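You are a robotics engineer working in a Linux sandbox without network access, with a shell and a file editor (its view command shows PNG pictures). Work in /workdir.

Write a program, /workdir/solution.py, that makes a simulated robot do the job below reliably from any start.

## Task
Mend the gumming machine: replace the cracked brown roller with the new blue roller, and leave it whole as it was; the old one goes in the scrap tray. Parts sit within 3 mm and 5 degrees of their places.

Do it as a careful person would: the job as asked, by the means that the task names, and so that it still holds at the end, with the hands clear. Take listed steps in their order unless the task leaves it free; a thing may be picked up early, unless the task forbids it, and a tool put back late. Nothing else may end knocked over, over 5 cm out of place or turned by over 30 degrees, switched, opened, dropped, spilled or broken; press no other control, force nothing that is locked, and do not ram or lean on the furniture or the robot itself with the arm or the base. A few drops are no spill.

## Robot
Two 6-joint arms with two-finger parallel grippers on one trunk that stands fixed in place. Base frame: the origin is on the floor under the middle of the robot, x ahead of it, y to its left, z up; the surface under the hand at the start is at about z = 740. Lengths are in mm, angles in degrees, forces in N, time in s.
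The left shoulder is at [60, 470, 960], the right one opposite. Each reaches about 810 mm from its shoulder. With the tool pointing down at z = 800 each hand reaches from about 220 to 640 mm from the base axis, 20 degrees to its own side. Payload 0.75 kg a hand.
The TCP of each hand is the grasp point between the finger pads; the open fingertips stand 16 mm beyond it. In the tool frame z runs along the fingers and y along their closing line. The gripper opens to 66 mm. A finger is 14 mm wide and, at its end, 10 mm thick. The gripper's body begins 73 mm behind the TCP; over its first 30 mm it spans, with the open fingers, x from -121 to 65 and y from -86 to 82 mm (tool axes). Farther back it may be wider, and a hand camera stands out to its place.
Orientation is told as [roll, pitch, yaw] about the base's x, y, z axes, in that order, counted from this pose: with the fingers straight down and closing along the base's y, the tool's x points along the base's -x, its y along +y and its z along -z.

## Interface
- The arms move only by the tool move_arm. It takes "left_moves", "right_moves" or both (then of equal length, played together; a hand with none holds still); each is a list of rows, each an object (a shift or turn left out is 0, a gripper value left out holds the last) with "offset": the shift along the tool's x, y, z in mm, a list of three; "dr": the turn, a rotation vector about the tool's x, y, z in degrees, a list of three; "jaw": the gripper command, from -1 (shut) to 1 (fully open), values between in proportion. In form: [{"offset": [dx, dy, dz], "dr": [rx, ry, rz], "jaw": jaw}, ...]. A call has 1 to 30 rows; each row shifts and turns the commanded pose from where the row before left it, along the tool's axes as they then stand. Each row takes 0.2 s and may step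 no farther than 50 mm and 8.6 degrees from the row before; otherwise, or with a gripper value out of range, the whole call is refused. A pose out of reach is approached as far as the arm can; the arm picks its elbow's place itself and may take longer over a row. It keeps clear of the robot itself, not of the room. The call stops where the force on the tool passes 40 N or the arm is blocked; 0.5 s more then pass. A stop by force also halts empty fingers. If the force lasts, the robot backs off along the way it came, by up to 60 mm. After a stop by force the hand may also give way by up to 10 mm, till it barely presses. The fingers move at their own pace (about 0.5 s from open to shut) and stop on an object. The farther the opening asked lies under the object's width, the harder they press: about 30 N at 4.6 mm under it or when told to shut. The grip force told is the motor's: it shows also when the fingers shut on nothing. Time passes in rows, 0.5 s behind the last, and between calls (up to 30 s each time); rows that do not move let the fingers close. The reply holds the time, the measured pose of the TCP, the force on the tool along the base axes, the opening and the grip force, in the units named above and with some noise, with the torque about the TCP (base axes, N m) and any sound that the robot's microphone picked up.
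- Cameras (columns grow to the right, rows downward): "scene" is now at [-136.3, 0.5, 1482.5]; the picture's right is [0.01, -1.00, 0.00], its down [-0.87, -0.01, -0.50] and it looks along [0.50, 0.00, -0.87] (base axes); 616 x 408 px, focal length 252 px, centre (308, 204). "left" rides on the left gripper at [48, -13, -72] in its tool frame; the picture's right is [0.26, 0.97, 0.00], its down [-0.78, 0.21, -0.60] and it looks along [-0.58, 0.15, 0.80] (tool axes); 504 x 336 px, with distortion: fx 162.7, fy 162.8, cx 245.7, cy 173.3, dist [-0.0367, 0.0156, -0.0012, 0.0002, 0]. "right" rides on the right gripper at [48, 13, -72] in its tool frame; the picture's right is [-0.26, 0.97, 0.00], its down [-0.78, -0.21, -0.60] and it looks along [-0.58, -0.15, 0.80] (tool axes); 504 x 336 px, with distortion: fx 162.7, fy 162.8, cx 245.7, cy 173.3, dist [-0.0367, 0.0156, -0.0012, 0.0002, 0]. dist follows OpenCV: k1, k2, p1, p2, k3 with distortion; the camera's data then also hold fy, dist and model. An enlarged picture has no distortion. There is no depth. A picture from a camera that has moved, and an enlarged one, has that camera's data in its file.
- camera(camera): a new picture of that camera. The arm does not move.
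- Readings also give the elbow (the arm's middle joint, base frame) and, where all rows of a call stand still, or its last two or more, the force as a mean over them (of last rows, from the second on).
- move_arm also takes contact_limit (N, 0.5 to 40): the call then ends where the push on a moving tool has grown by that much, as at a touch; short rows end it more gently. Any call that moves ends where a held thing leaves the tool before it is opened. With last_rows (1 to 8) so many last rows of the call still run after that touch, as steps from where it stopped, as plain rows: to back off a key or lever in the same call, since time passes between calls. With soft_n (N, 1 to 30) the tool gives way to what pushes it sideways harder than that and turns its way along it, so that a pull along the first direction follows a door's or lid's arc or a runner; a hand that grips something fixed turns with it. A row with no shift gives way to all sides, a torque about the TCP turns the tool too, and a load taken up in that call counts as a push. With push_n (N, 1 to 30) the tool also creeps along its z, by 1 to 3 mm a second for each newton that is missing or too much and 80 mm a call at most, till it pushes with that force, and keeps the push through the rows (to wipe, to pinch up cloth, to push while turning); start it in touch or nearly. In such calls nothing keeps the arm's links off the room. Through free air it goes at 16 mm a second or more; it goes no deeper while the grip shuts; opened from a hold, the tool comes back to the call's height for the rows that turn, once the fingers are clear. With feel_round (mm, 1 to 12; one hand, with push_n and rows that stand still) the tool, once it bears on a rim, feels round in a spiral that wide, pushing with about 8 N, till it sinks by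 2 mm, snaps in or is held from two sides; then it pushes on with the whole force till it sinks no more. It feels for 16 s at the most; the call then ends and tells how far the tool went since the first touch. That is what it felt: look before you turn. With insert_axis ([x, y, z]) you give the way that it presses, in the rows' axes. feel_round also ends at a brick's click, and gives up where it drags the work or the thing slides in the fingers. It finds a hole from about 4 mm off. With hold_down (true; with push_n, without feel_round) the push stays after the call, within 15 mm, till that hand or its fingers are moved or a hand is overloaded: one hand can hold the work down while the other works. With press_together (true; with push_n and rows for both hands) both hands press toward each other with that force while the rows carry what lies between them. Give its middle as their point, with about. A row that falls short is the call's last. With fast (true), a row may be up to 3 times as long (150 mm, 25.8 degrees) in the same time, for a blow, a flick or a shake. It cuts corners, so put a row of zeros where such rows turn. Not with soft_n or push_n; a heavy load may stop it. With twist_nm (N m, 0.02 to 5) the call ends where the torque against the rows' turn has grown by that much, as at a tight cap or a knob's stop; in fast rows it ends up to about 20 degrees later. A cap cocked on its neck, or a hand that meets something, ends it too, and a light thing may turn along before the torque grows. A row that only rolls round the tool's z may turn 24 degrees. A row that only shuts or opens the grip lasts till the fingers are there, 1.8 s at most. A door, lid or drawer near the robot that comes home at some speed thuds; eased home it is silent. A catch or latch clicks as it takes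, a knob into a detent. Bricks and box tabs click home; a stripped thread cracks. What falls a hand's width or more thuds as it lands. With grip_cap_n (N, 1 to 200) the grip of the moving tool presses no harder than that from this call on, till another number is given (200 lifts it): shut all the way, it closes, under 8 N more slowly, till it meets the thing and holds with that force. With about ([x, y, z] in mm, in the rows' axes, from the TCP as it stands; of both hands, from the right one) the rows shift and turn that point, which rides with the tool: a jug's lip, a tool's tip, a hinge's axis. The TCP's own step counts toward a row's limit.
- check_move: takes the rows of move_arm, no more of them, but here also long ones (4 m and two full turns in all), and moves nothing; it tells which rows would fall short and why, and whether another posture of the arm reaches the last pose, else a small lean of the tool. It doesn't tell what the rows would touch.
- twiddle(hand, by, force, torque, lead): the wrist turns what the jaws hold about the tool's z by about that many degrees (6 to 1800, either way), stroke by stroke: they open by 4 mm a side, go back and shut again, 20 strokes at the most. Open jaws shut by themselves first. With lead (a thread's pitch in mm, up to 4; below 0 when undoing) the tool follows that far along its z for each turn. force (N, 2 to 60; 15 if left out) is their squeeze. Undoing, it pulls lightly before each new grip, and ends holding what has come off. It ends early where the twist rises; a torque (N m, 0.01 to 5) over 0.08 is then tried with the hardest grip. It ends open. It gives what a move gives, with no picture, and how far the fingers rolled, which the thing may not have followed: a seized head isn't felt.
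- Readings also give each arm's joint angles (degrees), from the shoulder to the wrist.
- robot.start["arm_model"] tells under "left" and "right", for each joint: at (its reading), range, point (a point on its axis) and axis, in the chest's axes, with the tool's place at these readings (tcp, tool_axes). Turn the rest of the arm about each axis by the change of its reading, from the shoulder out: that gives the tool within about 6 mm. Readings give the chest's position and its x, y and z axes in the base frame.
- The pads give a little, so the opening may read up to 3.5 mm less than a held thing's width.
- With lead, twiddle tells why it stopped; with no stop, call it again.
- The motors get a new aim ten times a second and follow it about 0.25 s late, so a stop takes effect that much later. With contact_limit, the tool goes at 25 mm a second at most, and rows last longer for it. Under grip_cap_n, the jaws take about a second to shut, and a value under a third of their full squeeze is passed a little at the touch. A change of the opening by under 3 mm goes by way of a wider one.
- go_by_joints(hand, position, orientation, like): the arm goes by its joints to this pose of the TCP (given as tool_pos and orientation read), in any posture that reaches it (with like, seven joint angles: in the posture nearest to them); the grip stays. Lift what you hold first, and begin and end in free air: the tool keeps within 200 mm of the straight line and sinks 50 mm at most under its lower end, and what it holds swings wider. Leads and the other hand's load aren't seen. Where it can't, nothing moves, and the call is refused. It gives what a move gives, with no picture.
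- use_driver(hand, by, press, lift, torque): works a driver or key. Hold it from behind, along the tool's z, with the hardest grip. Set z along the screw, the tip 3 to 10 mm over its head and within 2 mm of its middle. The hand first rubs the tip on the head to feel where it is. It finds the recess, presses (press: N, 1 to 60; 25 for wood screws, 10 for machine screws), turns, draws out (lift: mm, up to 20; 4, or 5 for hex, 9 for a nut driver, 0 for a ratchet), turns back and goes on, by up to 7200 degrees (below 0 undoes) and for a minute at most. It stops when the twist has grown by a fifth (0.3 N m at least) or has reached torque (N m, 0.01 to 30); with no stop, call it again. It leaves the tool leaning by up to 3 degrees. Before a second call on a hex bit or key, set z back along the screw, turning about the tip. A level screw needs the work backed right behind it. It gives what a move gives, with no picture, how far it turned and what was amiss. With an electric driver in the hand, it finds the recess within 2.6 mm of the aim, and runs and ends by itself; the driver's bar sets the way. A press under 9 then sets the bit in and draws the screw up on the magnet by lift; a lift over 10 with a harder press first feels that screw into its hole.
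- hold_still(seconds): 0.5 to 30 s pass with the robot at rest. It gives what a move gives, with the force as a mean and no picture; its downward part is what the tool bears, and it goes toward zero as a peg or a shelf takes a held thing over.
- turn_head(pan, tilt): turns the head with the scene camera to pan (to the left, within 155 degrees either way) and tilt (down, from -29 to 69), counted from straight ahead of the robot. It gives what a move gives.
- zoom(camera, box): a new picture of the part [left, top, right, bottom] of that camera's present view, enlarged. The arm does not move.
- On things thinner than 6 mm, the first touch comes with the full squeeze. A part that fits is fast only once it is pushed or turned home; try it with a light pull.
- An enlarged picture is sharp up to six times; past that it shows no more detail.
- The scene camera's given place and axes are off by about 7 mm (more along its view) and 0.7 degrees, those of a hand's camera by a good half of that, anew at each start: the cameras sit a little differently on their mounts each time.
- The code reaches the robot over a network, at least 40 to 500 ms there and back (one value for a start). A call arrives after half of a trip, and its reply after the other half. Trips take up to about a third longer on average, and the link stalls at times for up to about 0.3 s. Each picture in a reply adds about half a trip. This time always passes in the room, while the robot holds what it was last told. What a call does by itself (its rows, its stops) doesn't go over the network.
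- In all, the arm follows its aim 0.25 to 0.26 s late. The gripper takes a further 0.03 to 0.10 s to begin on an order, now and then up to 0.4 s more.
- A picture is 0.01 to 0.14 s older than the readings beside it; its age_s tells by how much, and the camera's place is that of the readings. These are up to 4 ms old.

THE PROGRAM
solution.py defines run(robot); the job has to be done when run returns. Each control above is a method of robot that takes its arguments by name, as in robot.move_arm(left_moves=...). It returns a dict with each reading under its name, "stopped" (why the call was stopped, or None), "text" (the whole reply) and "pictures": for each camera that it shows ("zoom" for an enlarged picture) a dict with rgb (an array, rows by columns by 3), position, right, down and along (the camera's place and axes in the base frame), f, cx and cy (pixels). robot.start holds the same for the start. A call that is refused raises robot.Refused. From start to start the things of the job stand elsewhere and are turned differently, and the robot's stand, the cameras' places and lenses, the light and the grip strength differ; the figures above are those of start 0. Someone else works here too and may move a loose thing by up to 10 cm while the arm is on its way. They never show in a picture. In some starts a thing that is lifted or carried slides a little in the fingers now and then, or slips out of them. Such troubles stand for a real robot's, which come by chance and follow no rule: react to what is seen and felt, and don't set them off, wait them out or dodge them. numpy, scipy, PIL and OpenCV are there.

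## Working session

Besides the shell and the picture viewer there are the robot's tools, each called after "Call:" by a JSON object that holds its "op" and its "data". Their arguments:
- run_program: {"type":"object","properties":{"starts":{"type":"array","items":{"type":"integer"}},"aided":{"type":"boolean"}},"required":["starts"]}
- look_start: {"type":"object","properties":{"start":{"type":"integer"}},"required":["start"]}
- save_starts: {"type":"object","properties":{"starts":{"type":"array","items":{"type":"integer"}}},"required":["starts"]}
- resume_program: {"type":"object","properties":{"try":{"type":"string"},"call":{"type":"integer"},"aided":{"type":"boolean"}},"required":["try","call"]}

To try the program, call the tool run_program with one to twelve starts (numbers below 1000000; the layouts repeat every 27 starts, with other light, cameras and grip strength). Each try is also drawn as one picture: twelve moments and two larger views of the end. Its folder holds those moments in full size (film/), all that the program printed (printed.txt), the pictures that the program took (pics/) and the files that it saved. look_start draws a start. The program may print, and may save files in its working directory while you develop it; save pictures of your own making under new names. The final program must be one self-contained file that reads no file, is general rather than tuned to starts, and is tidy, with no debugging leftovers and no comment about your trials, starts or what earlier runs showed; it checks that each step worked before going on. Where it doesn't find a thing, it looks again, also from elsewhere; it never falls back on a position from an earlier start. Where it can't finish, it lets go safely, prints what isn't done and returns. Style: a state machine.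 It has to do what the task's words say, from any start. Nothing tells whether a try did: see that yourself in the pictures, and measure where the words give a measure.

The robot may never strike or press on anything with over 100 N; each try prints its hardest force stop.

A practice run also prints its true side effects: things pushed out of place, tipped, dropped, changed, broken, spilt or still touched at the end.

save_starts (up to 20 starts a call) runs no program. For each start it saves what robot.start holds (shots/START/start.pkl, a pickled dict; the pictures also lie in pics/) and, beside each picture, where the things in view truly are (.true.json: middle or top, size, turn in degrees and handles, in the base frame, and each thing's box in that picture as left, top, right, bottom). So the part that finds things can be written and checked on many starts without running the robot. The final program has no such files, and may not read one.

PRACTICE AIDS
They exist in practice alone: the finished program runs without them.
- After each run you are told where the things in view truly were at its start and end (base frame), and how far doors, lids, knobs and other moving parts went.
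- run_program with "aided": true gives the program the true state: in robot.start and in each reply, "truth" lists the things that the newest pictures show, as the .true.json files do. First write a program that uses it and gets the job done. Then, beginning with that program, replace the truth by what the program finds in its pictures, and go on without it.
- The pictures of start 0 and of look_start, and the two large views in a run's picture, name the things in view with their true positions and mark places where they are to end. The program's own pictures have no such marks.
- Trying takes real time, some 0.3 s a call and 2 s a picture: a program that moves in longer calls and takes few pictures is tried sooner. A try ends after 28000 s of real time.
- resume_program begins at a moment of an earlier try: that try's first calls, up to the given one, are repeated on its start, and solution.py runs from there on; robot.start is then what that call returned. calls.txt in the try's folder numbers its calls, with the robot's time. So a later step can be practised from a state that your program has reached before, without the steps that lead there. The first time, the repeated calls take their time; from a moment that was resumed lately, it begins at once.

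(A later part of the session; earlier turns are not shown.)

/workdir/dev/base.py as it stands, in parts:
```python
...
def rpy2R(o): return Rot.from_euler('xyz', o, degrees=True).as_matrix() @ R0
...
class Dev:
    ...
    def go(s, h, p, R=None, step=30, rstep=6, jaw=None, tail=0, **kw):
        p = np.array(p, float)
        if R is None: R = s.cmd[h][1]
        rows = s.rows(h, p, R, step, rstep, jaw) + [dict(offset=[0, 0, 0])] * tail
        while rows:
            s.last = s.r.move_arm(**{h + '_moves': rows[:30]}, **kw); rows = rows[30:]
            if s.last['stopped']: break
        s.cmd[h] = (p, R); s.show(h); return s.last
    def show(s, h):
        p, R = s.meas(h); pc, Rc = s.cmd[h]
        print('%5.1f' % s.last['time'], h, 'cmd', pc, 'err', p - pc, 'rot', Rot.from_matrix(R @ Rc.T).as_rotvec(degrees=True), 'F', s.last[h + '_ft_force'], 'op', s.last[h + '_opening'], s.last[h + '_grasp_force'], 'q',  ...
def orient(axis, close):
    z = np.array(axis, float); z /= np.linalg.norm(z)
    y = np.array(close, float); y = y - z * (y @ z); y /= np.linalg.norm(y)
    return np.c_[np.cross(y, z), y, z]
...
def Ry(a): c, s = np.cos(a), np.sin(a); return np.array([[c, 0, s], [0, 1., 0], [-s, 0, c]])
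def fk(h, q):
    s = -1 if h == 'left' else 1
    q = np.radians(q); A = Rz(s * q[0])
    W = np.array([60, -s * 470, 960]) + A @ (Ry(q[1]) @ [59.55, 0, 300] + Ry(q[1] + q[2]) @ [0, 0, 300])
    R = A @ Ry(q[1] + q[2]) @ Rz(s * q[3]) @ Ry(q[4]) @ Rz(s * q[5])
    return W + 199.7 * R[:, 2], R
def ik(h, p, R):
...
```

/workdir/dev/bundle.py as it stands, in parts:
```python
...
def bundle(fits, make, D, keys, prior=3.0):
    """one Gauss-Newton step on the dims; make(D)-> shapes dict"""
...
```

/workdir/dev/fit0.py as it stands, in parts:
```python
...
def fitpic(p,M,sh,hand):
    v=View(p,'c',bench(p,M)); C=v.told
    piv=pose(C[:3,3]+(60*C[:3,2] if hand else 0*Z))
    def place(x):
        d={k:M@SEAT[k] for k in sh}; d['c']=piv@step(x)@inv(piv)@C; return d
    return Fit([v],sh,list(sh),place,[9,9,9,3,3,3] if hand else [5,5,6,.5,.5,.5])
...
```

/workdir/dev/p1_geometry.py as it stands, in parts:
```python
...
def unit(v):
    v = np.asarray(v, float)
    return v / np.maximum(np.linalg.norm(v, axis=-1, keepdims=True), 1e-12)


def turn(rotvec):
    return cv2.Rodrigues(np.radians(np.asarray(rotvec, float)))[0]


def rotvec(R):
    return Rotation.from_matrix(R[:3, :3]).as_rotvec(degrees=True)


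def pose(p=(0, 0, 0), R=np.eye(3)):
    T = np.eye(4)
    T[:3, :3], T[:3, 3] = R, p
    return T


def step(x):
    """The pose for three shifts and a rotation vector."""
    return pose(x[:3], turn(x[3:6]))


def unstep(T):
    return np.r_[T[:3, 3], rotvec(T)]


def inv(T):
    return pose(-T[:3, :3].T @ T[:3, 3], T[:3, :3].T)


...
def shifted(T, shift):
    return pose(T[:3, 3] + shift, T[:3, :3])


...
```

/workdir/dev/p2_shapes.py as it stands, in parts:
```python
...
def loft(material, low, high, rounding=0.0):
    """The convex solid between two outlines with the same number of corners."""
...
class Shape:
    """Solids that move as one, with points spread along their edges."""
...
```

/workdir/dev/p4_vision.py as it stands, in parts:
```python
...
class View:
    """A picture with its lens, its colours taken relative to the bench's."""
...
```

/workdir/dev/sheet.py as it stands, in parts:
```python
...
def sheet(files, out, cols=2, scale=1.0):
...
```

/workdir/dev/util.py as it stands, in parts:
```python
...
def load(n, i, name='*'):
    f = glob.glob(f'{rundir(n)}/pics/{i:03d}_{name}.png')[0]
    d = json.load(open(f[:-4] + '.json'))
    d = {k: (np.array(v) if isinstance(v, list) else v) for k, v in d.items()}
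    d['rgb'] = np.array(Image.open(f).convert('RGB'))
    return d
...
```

View /workdir/pics/sheet.png

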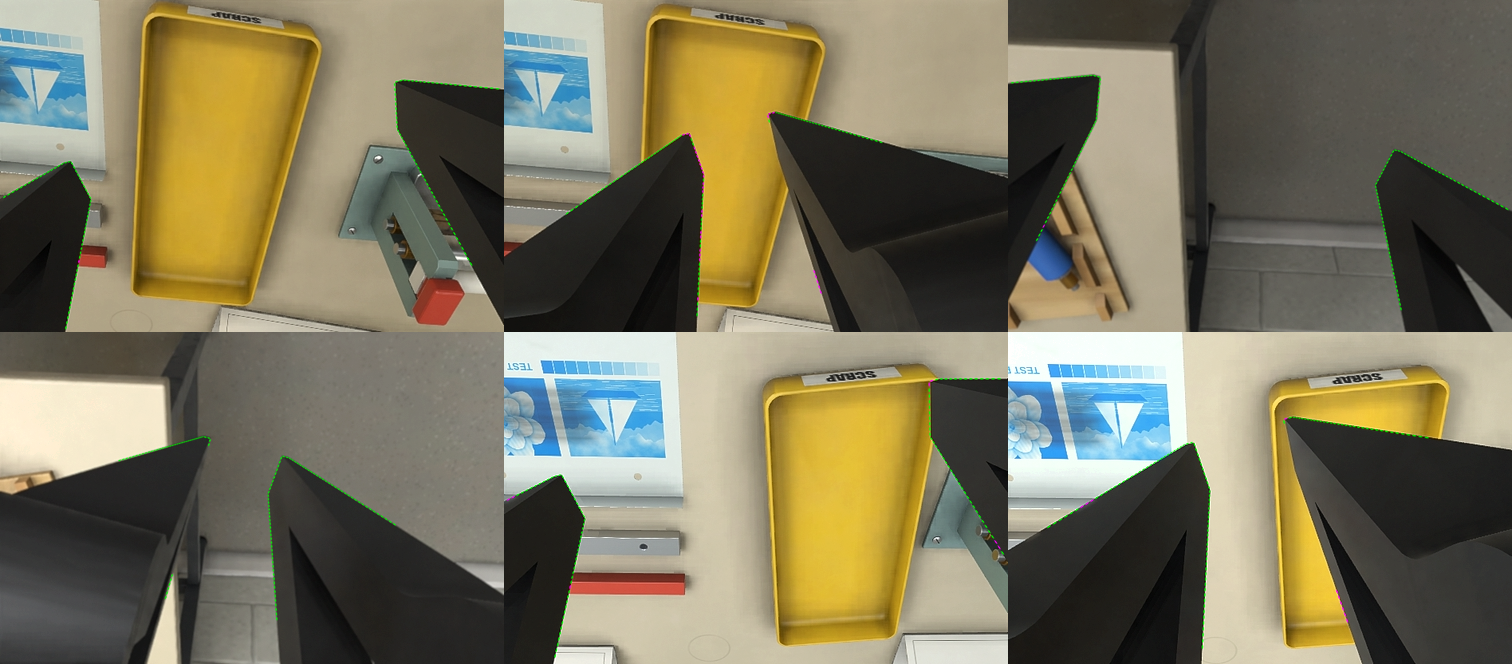

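```bash
cd /workdir
cat dev/base.py > solution.py; cat >> solution.py <<'EOF'
def run(robot):
    d = Dev(robot); log = []
    Dev.show = lambda s, h: log.append((h, s.cmd[h], {k: v for k, v in s.last.items() if k not in ('pictures', 'truth')}))
    rng = np.random.default_rng(1)
    d.go('left', [250, 400, 1050], rpy2R([0, 0, -20]))
    for h, s in (('right', 1), ('left', -1)):
        for P, a, b in [([420, -s * 150, 990], 5, 5), ([430, -s * 20, 960], 20, 20), ([330, -s * 250, 900], 0, 0)]:
            R = Ry(np.radians(-b)) @ orient([0, s * np.sin(np.radians(a)), -np.cos(np.radians(a))], [-s, 0, 0])
            d.go(h, d.cmd[h][0] + [0, 0, 30]); d.go(h, np.array(P) + [0, 0, 50], R)
            q0 = ik(h, P, R)
            for i in range(14):
                q = q0 + rng.choice([-1, 1], 6) * rng.uniform(0.3, 2.2, 6)
                d.go(h, *fk(h, q), tail=int(rng.choice([0, 3])), step=6, rstep=1.5)
            d.last = robot.hold_still(seconds=3); d.show(h)
        d.go(h, d.cmd[h][0] + [0, 0, 130]); d.go(h, [250, -s * 400, 1050], rpy2R([0, 0, s * 20]))
    h = 'right'
    for P in ([350, -250, 1000], [380, -200, 950]):
        d.last = robot.go_by_joints(hand=h, position=P, orientation=[0, 0, 60]); d.cmd[h] = (np.array(P, float), rpy2R([0, 0, 60])); d.show(h)
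        d.go(h, np.array(P) + [0, 0, 20]); d.go(h, np.array(P) + [0, 0, -20])
    pickle.dump(log, open('log.pkl', 'wb'))
EOF
```

```text
(no output)
```

Call:
{"op": "run_program", "data": {"starts": [2,12]}}

```text
start 2: the program ran to its end; ended at 224 s after 113 calls; force stops 0; side effects: none; picture: runs/006_start2/film.png
truly, at the start (base frame, mm): new blue roller middle [388.0, 254.0, 770.0], turned -106.0 degrees; steel roller middle [452.0, -55.0, 819.0], turned -90.0 degrees; gum pipe middle [452.0, -55.0, 853.0], turned -90.0 degrees; keeper cap middle [452.0, 50.0, 874.0], turned -90.0 degrees; keeper cap middle [452.0, -160.0, 874.0], turned -90.0 degrees; cracked brown roller middle [452.0, -55.0, 786.0], turned -90.0 degrees; scrap top [426.0, -293.0, 744.0], turned -91.0 degrees; roller rest middle [460.0, 233.0, 750.0], turned -106.0 degrees; scrap tray middle [426.0, -293.0, 757.0], turned -91.0 degrees; leaflet middle [747.0, 54.0, 873.0], turned -86.0 degrees
truly, at the end (base frame, mm): new blue roller middle [388.0, 254.0, 770.0], turned -106.0 degrees; steel roller middle [452.0, -55.0, 819.0], turned -90.0 degrees; gum pipe middle [452.0, -55.0, 853.0], turned -90.0 degrees; keeper cap middle [452.0, 50.0, 874.0], turned -90.0 degrees; keeper cap middle [452.0, -160.0, 874.0], turned -90.0 degrees; cracked brown roller middle [452.0, -55.0, 786.0], turned -90.0 degrees; scrap top [426.0, -293.0, 744.0], turned -91.0 degrees; scrap tray middle [426.0, -293.0, 757.0], turned -91.0 degrees; test plate middle [377.0, -533.0, 749.0], turned -90.0 degrees; head clamp bar middle [502.0, -533.0, 746.0], turned -90.0 degrees; roller rest middle [460.0, 233.0, 750.0], turned -106.0 degrees; tail clamp bar middle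 [557.0, -555.0, 747.0], turned -90.0 degrees

start 12: the program ran to its end; ended at 233 s after 113 calls; force stops 0; side effects: none; picture: runs/006_start12/film.png
truly, at the start (base frame, mm): new blue roller middle [472.0, 117.0, 758.0], turned -180.0 degrees; steel roller middle [452.0, -55.0, 819.0], turned -90.0 degrees; gum pipe middle [452.0, -55.0, 853.0], turned -90.0 degrees; keeper cap middle [452.0, 50.0, 874.0], turned -90.0 degrees; keeper cap middle [452.0, -160.0, 874.0], turned -90.0 degrees; cracked brown roller middle [452.0, -55.0, 786.0], turned -90.0 degrees; scrap top [427.0, -281.0, 744.0], turned -100.0 degrees; scrap tray middle [427.0, -281.0, 757.0], turned -100.0 degrees; roller rest middle [510.0, 267.0, 750.0], turned -87.0 degrees; leaflet middle [724.0, -113.0, 873.0], turned -88.0 degrees; test plate middle [377.0, -533.0, 749.0], turned -90.0 degrees; head clamp bar middle [502.0, -533.0, 746.0], turned -90.0 degrees
truly, at the end (base frame, mm): new blue roller middle [472.0, 117.0, 758.0], turned -180.0 degrees; steel roller middle [452.0, -55.0, 819.0], turned -90.0 degrees; gum pipe middle [452.0, -55.0, 853.0], turned -90.0 degrees; keeper cap middle [452.0, 50.0, 874.0], turned -90.0 degrees; keeper cap middle [452.0, -160.0, 874.0], turned -90.0 degrees; cracked brown roller middle [452.0, -55.0, 786.0], turned -90.0 degrees; scrap top [427.0, -281.0, 744.0], turned -100.0 degrees; scrap tray middle [427.0, -281.0, 757.0], turned -100.0 degrees; leaflet middle [724.0, -113.0, 873.0], turned -88.0 degrees; test plate middle [377.0, -533.0, 749.0], turned -90.0 degrees; head clamp bar middle [502.0, -533.0, 746.0], turned -90.0 degrees; roller rest middle [510.0, 267.0, 750.0], turned -87.0 degrees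; tail clamp bar middle [557.0, -555.0, 747.0], turned -90.0 degrees
```

```bash
cd /workdir; ls runs/006_start2; cat > /tmp/t.py <<'EOF'
exec(open('/workdir/dev/base.py').read())
np.set_printoptions(precision=2,suppress=True)
def jac(h,q):
    p,R=fk(h,q); J=np.zeros((6,6))
    for j in range(6):
        p2,R2=fk(h,q+np.eye(6)[j]*.01); J[:3,j]=(p2-p)/1000/np.radians(.01); J[3:,j]=Rot.from_matrix(R2@R.T).as_rotvec()/np.radians(.01)
    return J
import glob
for s in (2,12):
    log=pickle.load(open(glob.glob(f'/workdir/runs/006_start{s}/**/log.pkl',recursive=True)[0],'rb'))
    for hand in ('right','left'):
        E=[];D=[];T=[];prev=None;Q=[]
        for h,(p,R),r in log[:-6]:
            if h!=hand: continue
            qc=ik(h,p,R); qm=ik(h,r[h+'_tool_pos'],rpy2R(r[h+'_orientation'])); qr=np.array(r[h+'_joint angles'])[[0,1,3,4,5,6]]
            if prev is not None and np.abs(qm-prev).max()<6:
                E.append(qm-qc);D.append(qm-prev);T.append(jac(h,qm).T@np.r_[r[h+'_ft_force'],r[h+'_moment']]);Q.append(qr-qm)
            prev=qm
        E,D,T=map(np.array,(E,D,T))
        print(s,hand,'read-ik',np.mean(Q,0),np.std(Q,0))
        for j in range(6):
            up,dn=D[:,j]>.15,D[:,j]<-.15; k=np.polyfit(T[:,j],E[:,j],1)
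            print('  j',j,'up %.2f+-%.2f down %.2f+-%.2f'%(E[up,j].mean(),E[up,j].std(),E[dn,j].mean(),E[dn,j].std()),'deg/Nm',k,'res %.2f'%np.std(np.polyval(k,T[:,j])-E[:,j]))
    for h,(p,R),r in log[-6:]: print(ik(h,r[h+'_tool_pos'],rpy2R(r[h+'_orientation']))-ik(h,p,R), np.array(r[h+'_tool_pos'])-p)
EOF
python3 /tmp/t.py
```

```text
calls.txt
film
film.png
log.pkl
pics
printed.txt
solution.py
2 right read-ik [ 0.01  0.01 -0.03 -0.04  0.04 -0.02] [0.03 0.04 0.06 0.05 0.06 0.05]
  j 0 up -0.40+-0.12 down 0.31+-0.14 deg/Nm [ 0.65 -0.04] res 0.25
  j 1 up -0.32+-0.10 down 0.67+-0.41 deg/Nm [0.34 0.13] res 0.43
  j 2 up -0.07+-0.24 down 0.85+-0.26 deg/Nm [0.3  0.35] res 0.30
  j 3 up -0.00+-0.20 down 0.29+-0.25 deg/Nm [0.09 0.15] res 0.27
  j 4 up -0.36+-0.26 down -0.25+-0.29 deg/Nm [ 0.02 -0.31] res 0.28
  j 5 up -0.42+-0.25 down 0.21+-0.21 deg/Nm [ 3.54 -0.12] res 0.29
2 left read-ik [ 0.01  0.   -0.03 -0.03  0.06 -0.03] [0.03 0.04 0.07 0.04 0.07 0.06]
  j 0 up -0.29+-0.10 down 0.08+-0.26 deg/Nm [ 0.35 -0.07] res 0.22
  j 1 up -0.50+-0.17 down 0.87+-0.47 deg/Nm [0.43 0.08] res 0.52
  j 2 up -0.35+-0.27 down 0.46+-0.25 deg/Nm [0.25 0.04] res 0.29
  j 3 up 0.25+-0.20 down 0.32+-0.25 deg/Nm [0.31 0.3 ] res 0.21
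  j 4 up -0.16+-0.33 down 0.06+-0.25 deg/Nm [ 0.04 -0.05] res 0.30
  j 5 up -0.42+-0.20 down -0.11+-0.27 deg/Nm [ 2.58 -0.23] res 0.24
[-0.38  0.36  0.81  0.07  0.48  0.31] [-2.8 -4.8 -6.4]
[-0.31  1.07  1.16  0.07 -0.04  0.29] [ -2.   -3.7 -12.7]
[-0.36  0.26  0.03  0.01  0.47  0.14] [ 0.  -2.8 -1.8]
[-0.28  0.08  1.23 -0.02  0.17 -0.37] [-3.9 -6.  -6.7]
[-0.26  1.23  1.43 -0.07 -0.45 -0.23] [ -2.7  -5.  -16.1]
[-0.33  0.21  0.38 -0.08 -0.09 -0.3 ] [ 0.3 -3.2 -3.4]
12 right read-ik [ 0.01  0.01 -0.02 -0.05  0.05 -0.01] [0.04 0.04 0.06 0.06 0.05 0.06]
  j 0 up -0.27+-0.14 down 0.29+-0.16 deg/Nm [0.54 0.03] res 0.24
  j 1 up -0.47+-0.13 down 0.82+-0.30 deg/Nm [0.34 0.03] res 0.46
  j 2 up -0.09+-0.33 down 0.77+-0.27 deg/Nm [0.26 0.32] res 0.36
  j 3 up -0.43+-0.26 down -0.20+-0.27 deg/Nm [ 0.45 -0.33] res 0.27
  j 4 up -0.27+-0.37 down -0.20+-0.37 deg/Nm [ 0.   -0.26] res 0.36
  j 5 up -0.25+-0.28 down 0.11+-0.26 deg/Nm [ 2.76 -0.05] res 0.24
12 left read-ik [ 0.01 -0.   -0.01 -0.03  0.04 -0.03] [0.04 0.04 0.05 0.04 0.05 0.05]
  j 0 up -0.36+-0.11 down 0.17+-0.38 deg/Nm [ 0.69 -0.09] res 0.30
  j 1 up -0.37+-0.41 down 0.91+-0.51 deg/Nm [0.39 0.18] res 0.57
  j 2 up -0.36+-0.24 down 0.41+-0.40 deg/Nm [0.3  0.08] res 0.31
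  j 3 up 0.16+-0.29 down 0.28+-0.32 deg/Nm [0.66 0.24] res 0.32
  j 4 up -0.15+-0.34 down 0.04+-0.23 deg/Nm [-0.12 -0.09] res 0.28
  j 5 up -0.36+-0.26 down 0.05+-0.37 deg/Nm [ 3.78 -0.11] res 0.26
[-0.32  0.22  1.07  0.06  0.14  0.28] [-3.1 -4.6 -6.8]
[-0.24  0.97  1.07 -0.04 -0.11  0.38] [ -1.6  -3.3 -11.6]
[-0.28  0.14  0.22 -0.05  0.27  0.24] [-0.4 -2.7 -2. ]
[-0.31  0.36  0.87 -0.05  0.35 -0.39] [-2.8 -5.5 -6.9]
[-0.25  1.46  0.91 -0.04  0.06 -0.22] [ -2.2  -4.4 -15.2]
[-0.28  0.48 -0.17 -0.05  0.41 -0.16] [ 0.8 -2.2 -2.7]
```

```bash
cd /workdir; cat > /tmp/t2.py <<'EOF'
exec(open('/tmp/t.py').read().split('import glob')[0])
import matplotlib; matplotlib.use('Agg'); import matplotlib.pyplot as plt
log=pickle.load(open('/workdir/runs/006_start2/log.pkl','rb'))
L=[(ik(h,p,R),ik(h,r[h+'_tool_pos'],rpy2R(r[h+'_orientation'])),r) for h,(p,R),r in log[:-6] if h=='right']
qc=np.array([l[0] for l in L]);qm=np.array([l[1] for l in L]);E=qm-qc;D=np.diff(qc,axis=0,prepend=qc[:1])
fig,ax=plt.subplots(3,2,figsize=(14,8))
for j in range(6):
    a=ax.ravel()[j]; a.plot(E[:,j],'k-',lw=.5); a.scatter(range(len(E)),E[:,j],c=np.clip(D[:,j],-3,3),cmap='bwr',edgecolors='k'); a.set_title(f'j{j}'); a.grid()
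plt.tight_layout(); plt.savefig('/workdir/pics/sheet.png',dpi=90)
EOF
python3 /tmp/t2.py
```

```text
Traceback (most recent call last):
  File "/tmp/t2.py", line 2, in <module>
    import matplotlib; matplotlib.use('Agg'); import matplotlib.pyplot as plt
    ^^^^^^^^^^^^^^^^^
ModuleNotFoundError: No module named 'matplotlib'
```

View /workdir/pics/sheet.png

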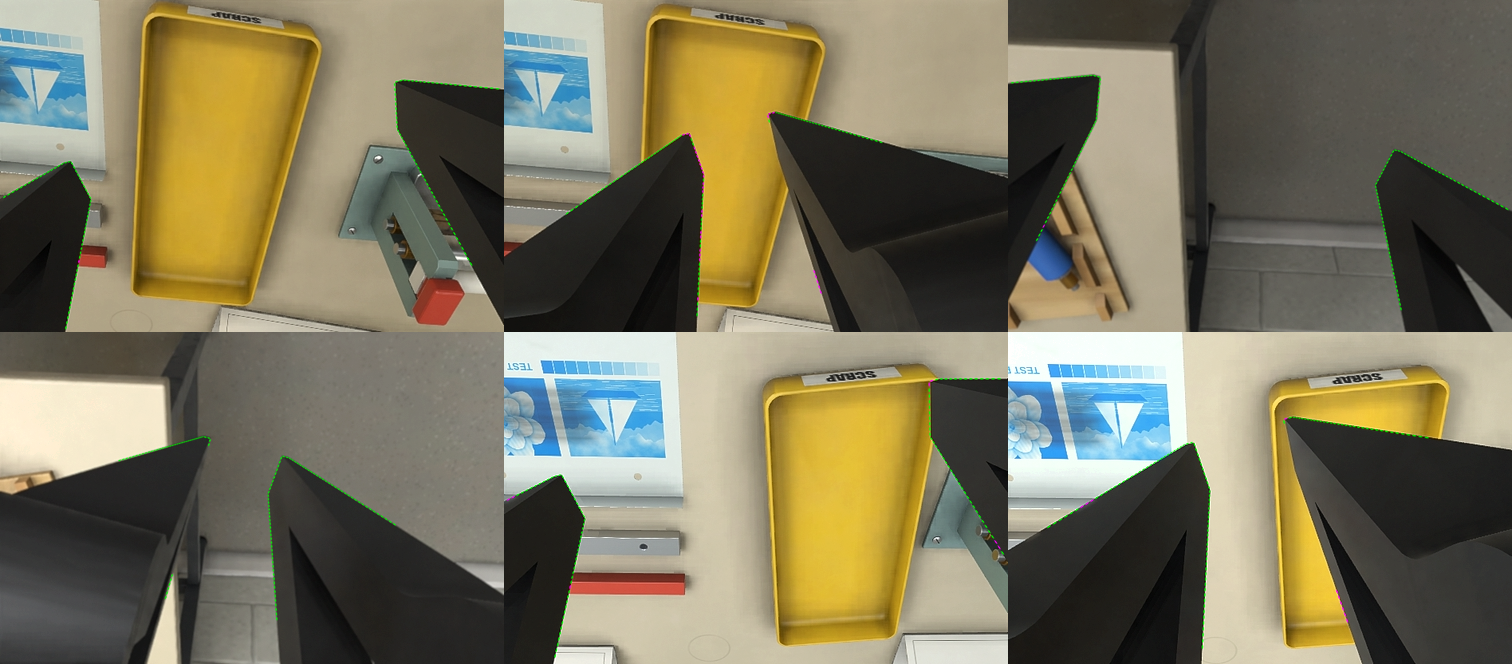

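```bash
cd /workdir; cat > /tmp/t2.py <<'EOF'
exec(open('/tmp/t.py').read().split('import glob')[0])
np.set_printoptions(formatter={'float':lambda v:'%5.2f'%v})
log=pickle.load(open('/workdir/runs/006_start2/log.pkl','rb'))
L=[(ik(h,p,R),ik(h,r[h+'_tool_pos'],rpy2R(r[h+'_orientation'])),r) for h,(p,R),r in log[:-6] if h=='right']
qc=np.array([l[0] for l in L]);qm=np.array([l[1] for l in L]);E=qm-qc;D=np.diff(qc,axis=0,prepend=qc[:1])
for i in range(2,35): print(np.round(D[i]).astype(int),E[i],'%.1f'%(L[i][2]['time']-L[i-1][2]['time']))
EOF
python3 /tmp/t2.py
```

```text
[ -2   1  10   2 -10  -1] [ 0.28 -0.23 -0.56  0.16  0.38  0.33] 2.7
[ 0  0  0 -1  2  2] [-0.04 -0.15 -0.33  0.43 -0.30 -0.39] 1.0
[ 3 -3 -3  1 -2 -2] [-0.43  1.03  0.55  0.02  0.06  0.31] 3.2
[-3  0  4 -4  2  0] [ 0.46  0.41 -0.31  0.17 -0.27  0.01] 2.1
[ 3  0 -2  0 -2  3] [-0.36  0.12  0.80  0.09 -0.07 -0.20] 2.4
[ 0  1 -1  3  2 -3] [-0.22 -0.32  0.67  0.13 -0.29  0.27] 1.8
[-1  1  3  1 -2  1] [ 0.33 -0.41 -0.14 -0.12 -0.12 -0.45] 1.6
[-1  1  0 -1  3  1] [ 0.28 -0.48 -0.02  0.25 -0.37 -0.65] 1.9
[-1  0 -3  1 -1  2] [ 0.30 -0.47  0.89 -0.02 -0.02 -0.25] 1.4
[ 1  0  1 -3 -1 -3] [-0.36 -0.23 -0.39  0.24 -0.04  0.45] 1.4
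[ 2 -3  1  0 -2  2] [-0.53  1.08 -0.38  0.25  0.06 -0.53] 1.5
[ 1  1 -2  2  3  0] [-0.26  0.23  0.75 -0.10 -0.27 -0.22] 1.2
[-3  2  2 -2 -3 -3] [ 0.29 -0.15 -0.46  0.43  0.25  0.25] 2.8
[ 0 -2 -2  2  0  0] [-0.12  1.07  0.59 -0.01 -0.14  0.12] 1.7
[0 0 0 0 0 0] [-0.07  0.98  0.50  0.01 -0.25  0.19] 3.6
[ 0  0 -5  0  6  0] [-0.02  0.76  1.01  0.02 -0.39  0.03] 0.9
[ 11   8  -4  -4 -21   9] [-0.16 -0.18  0.14  0.17  0.66 -0.39] 1.6
[ 1  3  6  1 -8  2] [-0.19 -0.39 -0.20  0.02  0.04 -0.04] 3.4
[-2 -4  0 -1  2 -2] [ 0.52  1.23  0.09 -0.17 -0.12  0.39] 2.8
[3 1 2 0 0 0] [-0.20  0.06 -0.30 -0.46 -0.13  0.17] 2.5
[-1  0  1  0  0  3] [ 0.45  0.45 -0.28 -0.15  0.10 -0.31] 1.8
[ 0  0 -2  1  0 -3] [ 0.29  0.68  0.77 -0.15  0.00  0.19] 1.8
[-1  2 -3  0 -4 -1] [ 0.36 -0.27  0.65 -0.12  0.16  0.40] 2.2
[-2 -1  3  0  1  1] [ 0.41  0.01  0.13 -0.12 -0.52 -0.11] 1.9
[ 0 -2  1 -2  0  2] [ 0.12  1.31 -0.42  0.21 -0.06 -0.34] 2.0
[ 3  0  0  0  1 -1] [-0.41  0.85  0.34 -0.06 -0.40  0.17] 1.6
[-1  1 -1  3 -1 -1] [ 0.31  0.38  0.82 -0.42 -0.17  0.66] 1.5
[-2  0 -3 -4  3 -1] [ 0.34  0.29  0.77 -0.01 -0.04 -0.02] 2.4
[ 2  1  4  3 -3  1] [-0.29 -0.53  0.16 -0.21 -0.36 -0.14] 2.2
[0 0 0 1 1 2] [-0.47 -0.55  0.57  0.10 -0.43 -0.64] 1.0
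[-3 -2 -2 -2 -2 -1] [ 0.27  1.04  0.89  0.41 -0.06 -0.10] 2.3
[0 0 0 0 0 0] [ 0.28  0.88  0.92  0.28 -0.27  0.07] 3.6
[ 0 -1 -5  0  5  0] [ 0.27  0.68  1.67  0.15 -0.88  0.18] 0.8
```

```bash
cd /workdir; cat > dev/p5_arm.py <<'EOF'


# ---------------------------------------------------------------- arms

UPPER_ARM, FOREARM, HAND = np.array([59.55, 0, 300]), 300.0, 199.7
POINTING_DOWN = np.diag([-1.0, 1, -1])
STICTION = np.array([0.3, 0.65, 0.5, 0.12, 0.15, 0.3])     # half the band in which each joint stays put
SAG = np.array([0, 0.3, 0.2, 0, 0, 0])                     # where the middle of that band lies
CLOSE_ENOUGH = np.array([0.05, 0.06, 0.07, 0.15, 0.12, 0.2])


class Kinematics:
    def __init__(self, side):
        self.sign = 1 if side == 'right' else -1
        self.shoulder = np.array([60.0, -470 * self.sign, 960])

    def forward(self, q):
        s = self.sign
        upper = turn(Z * s * q[0]) @ turn(Y * q[1])
        fore = upper @ turn(Y * q[2])
        R = fore @ turn(Z * s * q[3]) @ turn(Y * q[4]) @ turn(Z * s * q[5])
        return pose(self.shoulder + upper @ UPPER_ARM + FOREARM * fore[:, 2] + HAND * R[:, 2], R)

    def wrist(self, T):
        """From the shoulder to the wrist."""
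        return T[:3, 3] - HAND * T[:3, 2] - self.shoulder

    def joints(self, T):
        w, upper = self.wrist(T), np.linalg.norm(UPPER_ARM)
        bend = np.arccos(np.clip((w @ w - upper ** 2 - FOREARM ** 2) / (2 * upper * FOREARM), -1, 1))
        crank = np.arctan2(UPPER_ARM[0], UPPER_ARM[2])
        lift = np.arctan2(np.hypot(w[0], w[1]), w[2]) - np.arctan2(FOREARM * np.sin(bend), upper + FOREARM * np.cos(bend))
        waist, lift, bend = np.degrees([np.arctan2(w[1], w[0]), lift - crank, bend + crank])
        M = (turn(Z * waist) @ turn(Y * (lift + bend))).T @ T[:3, :3]
        roll, pitch, spin = np.degrees([np.arctan2(M[1, 2], M[0, 2]), np.arccos(np.clip(M[2, 2], -1, 1)),
                                        np.arctan2(M[2, 1], -M[2, 0])])
        return np.array([self.sign * waist, lift, bend, self.sign * roll, pitch, self.sign * spin])

    def within_reach(self, T, reach=599.0):
        w = self.wrist(T)
        return shifted(T, -unit(w) * max(0.0, np.linalg.norm(w) - reach))


def between(A, B, share):
    return pose(A[:3, 3] + share * (B[:3, 3] - A[:3, 3]), A[:3, :3] @ turn(share * rotvec(inv(A) @ B)))


class Drive(Kinematics):
    """Moves one arm to poses as its motors read them, making up for the friction of its joints."""

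    def __init__(self, robot, side):
        super().__init__(side)
        self.robot, self.side = robot, side
        self.take(robot.start)
        self.aim, self.heading, self.slack = self.read, np.zeros(6), -SAG

    def take(self, reply):
        side = self.side
        self.reply = reply
        self.read = pose(reply[side + '_tool_pos'],
                         Rotation.from_euler('xyz', reply[side + '_orientation'], degrees=True).as_matrix() @ POINTING_DOWN)
        self.force = np.array(reply[side + '_ft_force'])
        self.opening, self.squeeze = reply[side + '_opening'], reply[side + '_grasp_force']

    def send(self, aims, opening=None, pause=0, **options):
        """Plays aims, one to a row. Returns why the robot stopped early, or None."""
        aims = list(aims) + [aims[-1] if len(aims) else self.aim] * pause
        for first in range(0, len(aims), 30):
            rows = []
            for aim in aims[first:first + 30]:
                change = unstep(inv(self.aim) @ aim)
                rows.append({'offset': change[:3].tolist(), 'dr': change[3:].tolist()})
                if opening is not None:
                    rows[-1]['jaw'] = float(np.clip(opening / 33 - 1, -1, 1))
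                self.aim = aim
            self.take(self.robot.move_arm(**{self.side + '_moves': rows}, **options))
            if self.reply['stopped']:
                self.aim, self.heading = self.read, np.zeros(6)
                return self.reply['stopped']
        return None

    def run(self, path, pace=35.0, **options):
        """Goes along straight lines through the poses, by so many mm a row."""
        q, last, aims = self.joints(self.read), self.read, []
        start = self.joints(self.aim) - q
        lead, still = start.copy(), q.copy()
        for goal in path:
            change = unstep(inv(last) @ goal)
            count = int(np.ceil(max(np.linalg.norm(change[:3]) / pace, np.linalg.norm(change[3:]) * 5.5 / pace, 0.01)))
            for i in range(count):
                q = self.joints(self.within_reach(between(last, goal, (i + 1) / count)))
                moves = np.abs(q - still) > CLOSE_ENOUGH
                heading = np.where(moves, np.sign(q - still), self.heading)
                lead = lead + (heading - self.heading) * STICTION * 0.8
                still, self.heading = np.where(moves, q, still), heading
                aims.append(self.within_reach(self.forward(still + lead), 602))
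            last = goal
        smooth, last = [], self.aim
        for aim in aims:
            change = unstep(inv(last) @ aim)
            count = int(np.ceil(max(np.linalg.norm(change[:3]) / 48, np.linalg.norm(change[3:]) / 8.3, 0.01)))
            smooth += [between(last, aim, (i + 1) / count) for i in range(count)]
            last = aim
        return self.send(smooth, **options)

    def settle(self, goal, within=0.6, tries=6):
        """Closes in on a pose in free air."""
        for _ in range(tries):
            miss = unstep(inv(goal) @ self.read)
            if np.linalg.norm(miss[:3]) < within and np.linalg.norm(miss[3:]) < 0.5 * within:
                break
            stopped = self.run([goal], 10, pause=1)
            if stopped:
                return stopped
        return None
EOF
cat dev/p1_geometry.py dev/p5_arm.py > solution.py; cat >> solution.py <<'EOF'
import pickle
def grasp(s, a, b): return turn(Y * -b) @ turn(X * s * a) @ turn(Z * 90 * s) @ POINTING_DOWN
def run(robot):
    log = []; rng = np.random.default_rng(2)
    M = np.array([t for t in robot.start['truth'] if t['name'] == 'steel roller'][0]['centre']) - [0, 0, 79]
    A = {h: Drive(robot, h) for h in ('left', 'right')}
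    home = {h: pose([250, -a.sign * 400, 1050], turn(Z * 20 * a.sign) @ POINTING_DOWN) for h, a in A.items()}
    for h, a in A.items(): a.run([home[h]])
    for h, a in A.items():
        s = a.sign
        a.run([pose([400, -s * 250, 1000], grasp(s, 0, 0))])
        log.append(('fing', h, a.opening, robot.zoom(camera=h, box=[150, 90, 350, 223])['pictures']['zoom']))
        for P, al, be, n in [([0, -s * 105, 200], 0, 5, 8), ([0, -s * 20, 190], 15, 15, 8), ([-60, -s * 60, 230], 0, 0, 1), ([0, -s * 50, 200], 30, 30, 1), ([-100, -s * 100, 150], 10, 30, 1), ([-30, -s * 160, 200], 5, 0, 1)]:
            T0 = a.within_reach(pose(M + P, grasp(s, al, be)), 590)
            a.run([shifted(a.read, [0, 0, 0]), shifted(T0, [0, -s * 15, 25])])
            for i in range(n):
                T = pose(T0[:3, 3] + rng.uniform(-4, 4, 3), turn(rng.uniform(-1.2, 1.2, 3)) @ T0[:3, :3]); errs = []
                for k in range(5):
                    a.run([T], 10, pause=1); errs.append(unstep(inv(T) @ a.read))
                log.append(('pose', h, a.read, errs, robot.zoom(camera=h, box=[100, 0, 400, 200])['pictures']['zoom']))
            a.run([shifted(T0, [0, -s * 25, 25])])
        a.run([home[h]])
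    pickle.dump((M, log), open('log.pkl', 'wb'))
EOF
```

```text
(no output)
```

Call:
{"op": "run_program", "data": {"starts": [6,7], "aided": true}}

```text
start 6: the program ran to its end; ended at 256 s after 272 calls; force stops 0; side effects: none; picture: runs/007_start6/film.png
truly, at the start (base frame, mm): new blue roller middle [363.0, 107.0, 758.0], turned -107.0 degrees; steel roller middle [452.0, -5.0, 819.0], turned -90.0 degrees; gum pipe middle [452.0, -5.0, 853.0], turned -90.0 degrees; keeper cap middle [452.0, 100.0, 874.0], turned -90.0 degrees; keeper cap middle [452.0, -110.0, 874.0], turned -90.0 degrees; cracked brown roller middle [452.0, -5.0, 786.0], turned -90.0 degrees; scrap top [446.0, -234.0, 744.0], turned -96.0 degrees; scrap tray middle [446.0, -234.0, 757.0], turned -96.0 degrees; roller rest middle [423.0, 299.0, 750.0], turned -83.0 degrees
truly, at the end (base frame, mm): new blue roller middle [363.0, 107.0, 758.0], turned -107.0 degrees; steel roller middle [452.0, -5.0, 819.0], turned -90.0 degrees; gum pipe middle [452.0, -5.0, 853.0], turned -90.0 degrees; keeper cap middle [452.0, 100.0, 874.0], turned -90.0 degrees; keeper cap middle [452.0, -110.0, 874.0], turned -90.0 degrees; cracked brown roller middle [452.0, -5.0, 786.0], turned -90.0 degrees; scrap top [446.0, -234.0, 744.0], turned -96.0 degrees; test plate middle [377.0, -483.0, 749.0], turned -90.0 degrees; roller rest middle [423.0, 299.0, 750.0], turned -83.0 degrees; scrap tray middle [446.0, -234.0, 757.0], turned -96.0 degrees; head clamp bar middle [502.0, -483.0, 746.0], turned -90.0 degrees; tail clamp bar middle [557.0, -505.0, 747.0], turned -90.0 degrees

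start 7: the program ran to its end; ended at 293 s after 272 calls; force stops 0; side effects: none; picture: runs/007_start7/film.png
truly, at the start (base frame, mm): new blue roller middle [328.0, 79.0, 758.0], turned -72.0 degrees; steel roller middle [452.0, -55.0, 819.0], turned -90.0 degrees; gum pipe middle [452.0, -55.0, 853.0], turned -90.0 degrees; keeper cap middle [452.0, 50.0, 874.0], turned -90.0 degrees; keeper cap middle [452.0, -160.0, 874.0], turned -90.0 degrees; cracked brown roller middle [452.0, -55.0, 786.0], turned -90.0 degrees; scrap top [475.0, -286.0, 744.0], turned -83.0 degrees; roller rest middle [465.0, 181.0, 750.0], turned -97.0 degrees; scrap tray middle [475.0, -286.0, 757.0], turned -83.0 degrees; leaflet middle [731.0, 33.0, 873.0], turned -89.0 degrees
truly, at the end (base frame, mm): new blue roller middle [328.0, 79.0, 758.0], turned -72.0 degrees; steel roller middle [452.0, -55.0, 819.0], turned -90.0 degrees; gum pipe middle [452.0, -55.0, 853.0], turned -90.0 degrees; keeper cap middle [452.0, 50.0, 874.0], turned -90.0 degrees; keeper cap middle [452.0, -160.0, 874.0], turned -90.0 degrees; cracked brown roller middle [452.0, -55.0, 786.0], turned -90.0 degrees; scrap top [475.0, -286.0, 744.0], turned -83.0 degrees; test plate middle [377.0, -533.0, 749.0], turned -90.0 degrees; scrap tray middle [475.0, -286.0, 757.0], turned -83.0 degrees; head clamp bar middle [502.0, -533.0, 746.0], turned -90.0 degrees; roller rest middle [465.0, 181.0, 750.0], turned -97.0 degrees
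```

```bash
cd /workdir; cat > dev/an7.py <<'EOF'
import sys,time,pickle; sys.path.insert(0,'/workdir/dev')
exec(open('/workdir/dev/fit0.py').read().split("if __name__")[0])
exec(open('/workdir/dev/p5_arm.py').read())
np.set_printoptions(formatter={'float':lambda v:'%5.1f'%v})
def fingers():
    out={}
    for s in (1,-1):
        so=loft('black',[(8,0,15.7),(-1.9,0,15.7),(-1.9,s*1.5,15.7),(8,s*1.5,15.7)],[(14,s*3,-14),(-12.5,s*3,-14),(-12.5,s*15,-14),(14,s*15,-14)])
        so.edges=[(*e[:5],False) for e in so.edges if max(e[0][2],e[1][2])>0]
        out[s]=Shape([so],1.0)
    return out
res={}
for s in (6,7):
    M,log=pickle.load(open(f'/workdir/runs/007_start{s}/log.pkl','rb')); M=pose(M)
    E=np.array([l[3] for l in log if l[0]=='pose'])
    print('servo pos',np.linalg.norm(E[...,:3],axis=2).mean(0),np.linalg.norm(E[...,:3],axis=2).max(0),'rot',np.linalg.norm(E[...,3:],axis=2).mean(0))
    for h in ('left','right'):
        L=[l for l in log if l[1]==h]; K=Kinematics(h)
        mo=inv(L[1][2])@View(L[1][4],'c',[1,1,1]).told
        v=View(L[0][3],'c',[200,185,165]); op=L[0][2]
        F=Fit([v],fingers(),[1,-1],lambda x:{'c':step(x)@mo,1:pose([0,op/2,0]),-1:pose([0,-op/2,0])},[4,4,4,.2,.2,.2])
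        mo=step(F.x)@mo; print(s,h,'mount',F.x)
        R=[]
        for l in L[1:]:
            F=fitpic(l[4],M,sh,True); T=F.frames['c']@inv(mo)
            dq=K.joints(T)-K.joints(l[2]); R.append((l[2],T,F.support['frame']))
            if s==6 or h=='right': print('  ',K.joints(l[2]).round().astype(int),T[:3,3]-l[2][:3,3],rotvec(T@inv(l[2])),'dq',dq,'%.2f'%F.support['frame']) if len(R)%2==0 or len(R)>16 else 0
        res[s,h]=R
pickle.dump(res,open('/tmp/res7.pkl','wb'))
EOF
python3 dev/an7.py
```

```text
servo pos [  2.3   1.3   1.4   1.8   1.8] [  5.2   3.9   3.9   4.1   5.0] rot [  0.4   0.3   0.3   0.3   0.4]
6 left mount [  3.7   0.4  -2.2   0.1  -0.0  -0.2]
   [ 45  37  57  -4  81 -45] [ -3.4  -3.5   0.6] [ -4.6   0.5   3.6] dq [ -0.7  -2.4   4.2   3.3  -4.6   2.8] 0.76
   [ 45  38  56  -3  83 -45] [ -4.0  -3.4   1.0] [ -4.4   0.4   3.6] dq [ -0.6  -2.6   4.4   3.2  -4.6   2.8] 0.77
   [ 45  36  59  -4  82 -45] [ -4.2  -3.5   0.8] [ -4.5   0.3   3.6] dq [ -0.6  -2.6   4.4   3.3  -4.7   2.8] 0.77
   [ 44  37  58  -3  81 -46] [ -3.7  -3.2   1.1] [ -4.6   0.5   3.6] dq [ -0.7  -2.5   4.3   3.4  -4.6   2.7] 0.70
   [ 50  38  61  -2  61 -43] [ -2.8   0.2   4.2] [ -4.7   1.1   4.0] dq [ -0.6  -2.6   4.4   2.8  -4.6   3.2] 0.81
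   [ 50  38  60  -2  61 -40] [ -2.8  -0.6   4.4] [ -4.8   1.2   3.9] dq [ -0.6  -2.5   4.3   2.9  -4.6   3.2] 0.83
   [ 49  39  60   0  61 -42] [ -2.5  -0.0   4.7] [ -4.8   1.2   3.9] dq [ -0.7  -2.7   4.6   3.1  -4.8   2.9] 0.80
   [ 49  38  60   0  60 -43] [ -2.5   0.6   5.0] [ -4.9   1.2   4.0] dq [ -0.7  -2.7   4.7   3.1  -4.8   2.9] 0.81
   [ 52  38  50   0  91 -39] [ -5.6  -4.5   2.5] [ -4.2   0.8   3.7] dq [ -0.4  -2.9   4.7   3.1  -4.7   3.2] 0.88
   [ 47  23  90   1  25 -53] [  0.7   5.0   6.9] [ -5.1   1.3   4.6] dq [ -0.6  -1.9   3.0   1.8  -4.1   4.2] 0.83
   [ 60  17 109 -37  35  -5] [ -8.7   0.5  -2.1] [ -4.9   1.5   4.1] dq [  0.3  -1.3   2.7  -0.5  -3.1   7.3] 0.52
   [ 38  24  79   6  74 -53] [ -3.2  -2.9   3.8] [ -4.2   0.2   4.6] dq [ -0.8  -2.2   3.2   3.5  -3.8   2.6] 0.62
6 right mount [  3.2  -0.0   0.2   0.0   0.0  -0.0]
   [ 43  36  59  -3  83 -47] [ -0.6  -2.7   4.8] [  0.5   1.4  -2.7] dq [ -0.6  -0.0  -0.9   1.2   1.7   1.9] 0.78
   [ 44  36  60  -4  82 -46] [ -0.8  -2.8   4.6] [  0.5   1.4  -2.8] dq [ -0.6  -0.1  -0.8   1.3   1.6   2.0] 0.77
   [ 43  36  59  -3  82 -45] [ -0.5  -4.2   7.4] [  0.8   1.7  -2.8] dq [ -0.9  -0.2  -1.1   1.7   2.1   1.6] 0.73
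   [ 43  34  63  -2  79 -47] [ -0.5  -2.9   4.8] [  0.5   1.5  -2.8] dq [ -0.7  -0.0  -0.9   1.3   1.7   1.9] 0.77
   [ 48  36  63   0  59 -45] [ -0.3  -4.6   5.5] [  0.3   1.9  -3.0] dq [ -0.5  -0.3  -0.7   0.8   2.1   2.5] 0.77
   [ 48  36  63   0  60 -44] [ -0.5  -5.1   5.5] [  0.4   1.9  -2.9] dq [ -0.6  -0.4  -0.5   0.9   2.0   2.4] 0.78
   [ 49  36  63  -2  60 -42] [ -0.9  -5.9   5.3] [  0.6   1.9  -2.9] dq [ -0.6  -0.8   0.1   1.0   1.5   2.3] 0.79
   [ 49  36  64  -1  58 -41] [ -0.4  -6.1   4.9] [  0.4   1.8  -3.0] dq [ -0.6  -0.6  -0.1   0.8   1.7   2.4] 0.75
   [ 51  38  51  -1  92 -40] [ -2.5  -3.1   7.4] [  0.2   0.8  -2.4] dq [ -0.3  -0.7  -0.1   0.8   1.2   2.1] 0.86
   [ 46  22  91   3  26 -55] [  0.1  -8.4   3.3] [  1.3   2.3  -3.0] dq [ -0.8  -1.1   0.9   1.1   0.9   2.4] 0.81
   [ 60  16 111 -39  35  -3] [ -1.8  -7.2   1.9] [  1.0   0.4  -3.9] dq [  0.1  -0.9   0.8  -0.5   1.2   4.4] 0.72
   [ 39  23  82   4  72 -52] [ -1.0  -2.0   5.8] [  0.1   1.3  -3.0] dq [ -0.4  -0.2  -0.9   0.8   1.8   2.5] 0.67
servo pos [  2.3   1.6   2.3   2.1   1.7] [  5.7   5.9   7.0   6.4   5.7] rot [  0.3   0.4   0.4   0.4   0.4]
7 left mount [ -1.6   0.5   5.7  -0.0  -0.1   0.0]
7 right mount [ -8.6  -4.9   9.0   0.1  -0.0  -0.0]
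   [ 39  29  71  -3  77 -51] [ -1.8   6.7  -0.7] [  1.5  -2.7  -3.6] dq [  1.1  -1.4   2.7  -1.0  -4.0   5.1] 0.78
   [ 40  29  73  -3  77 -50] [ -2.1   6.2  -0.7] [  1.7  -2.8  -3.6] dq [  1.0  -1.6   3.0  -0.9  -4.4   5.1] 0.80
   [ 39  29  72  -3  76 -49] [ -2.0   6.1  -0.8] [  1.8  -2.7  -3.6] dq [  1.0  -1.6   3.0  -0.8  -4.3   5.0] 0.78
   [ 39  27  75  -2  75 -51] [ -2.2   6.4  -0.7] [  1.8  -2.6  -3.7] dq [  1.0  -1.6   2.9  -0.9  -4.3   5.1] 0.82
   [ 44  28  77   2  54 -50] [ -3.5   4.7   2.7] [  2.5  -1.6  -3.7] dq [  1.0  -1.7   3.0  -1.5  -4.4   5.5] 0.82
   [ 44  28  76   2  54 -48] [ -3.3   5.5   3.1] [  2.4  -1.6  -3.7] dq [  1.1  -1.5   2.6  -1.7  -4.1   5.7] 0.83
   [ 46  28  76  -1  55 -46] [ -3.7   5.4   2.8] [  2.7  -1.7  -3.5] dq [  1.1  -1.6   2.9  -1.5  -4.3   5.5] 0.85
   [ 45  28  77   0  53 -46] [ -3.8   5.4   3.0] [  2.6  -1.6  -3.6] dq [  1.1  -1.6   2.8  -1.7  -4.2   5.7] 0.85
   [ 47  28  68  -1  84 -43] [ -4.2   7.9  -1.3] [  1.6  -3.0  -3.8] dq [  1.5  -1.7   3.1  -1.3  -4.5   5.6] 0.81
   [ 41  17 100  14  24 -68] [ -3.4   1.4   5.1] [  3.2  -0.9  -3.4] dq [  0.9  -1.5   2.7  -1.4  -4.6   5.3] 0.78
   [ 56   9 121 -41  31  -4] [-12.8   8.9   0.4] [  4.5  -0.8  -0.8] dq [  2.0  -1.1   2.6  -5.3  -3.5   9.6] 0.38
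   [ 34  17  90   4  70 -57] [ -2.3   4.3   0.8] [  1.0  -2.7  -4.2] dq [  1.1  -1.9   2.7  -1.1  -4.0   5.4] 0.68
```

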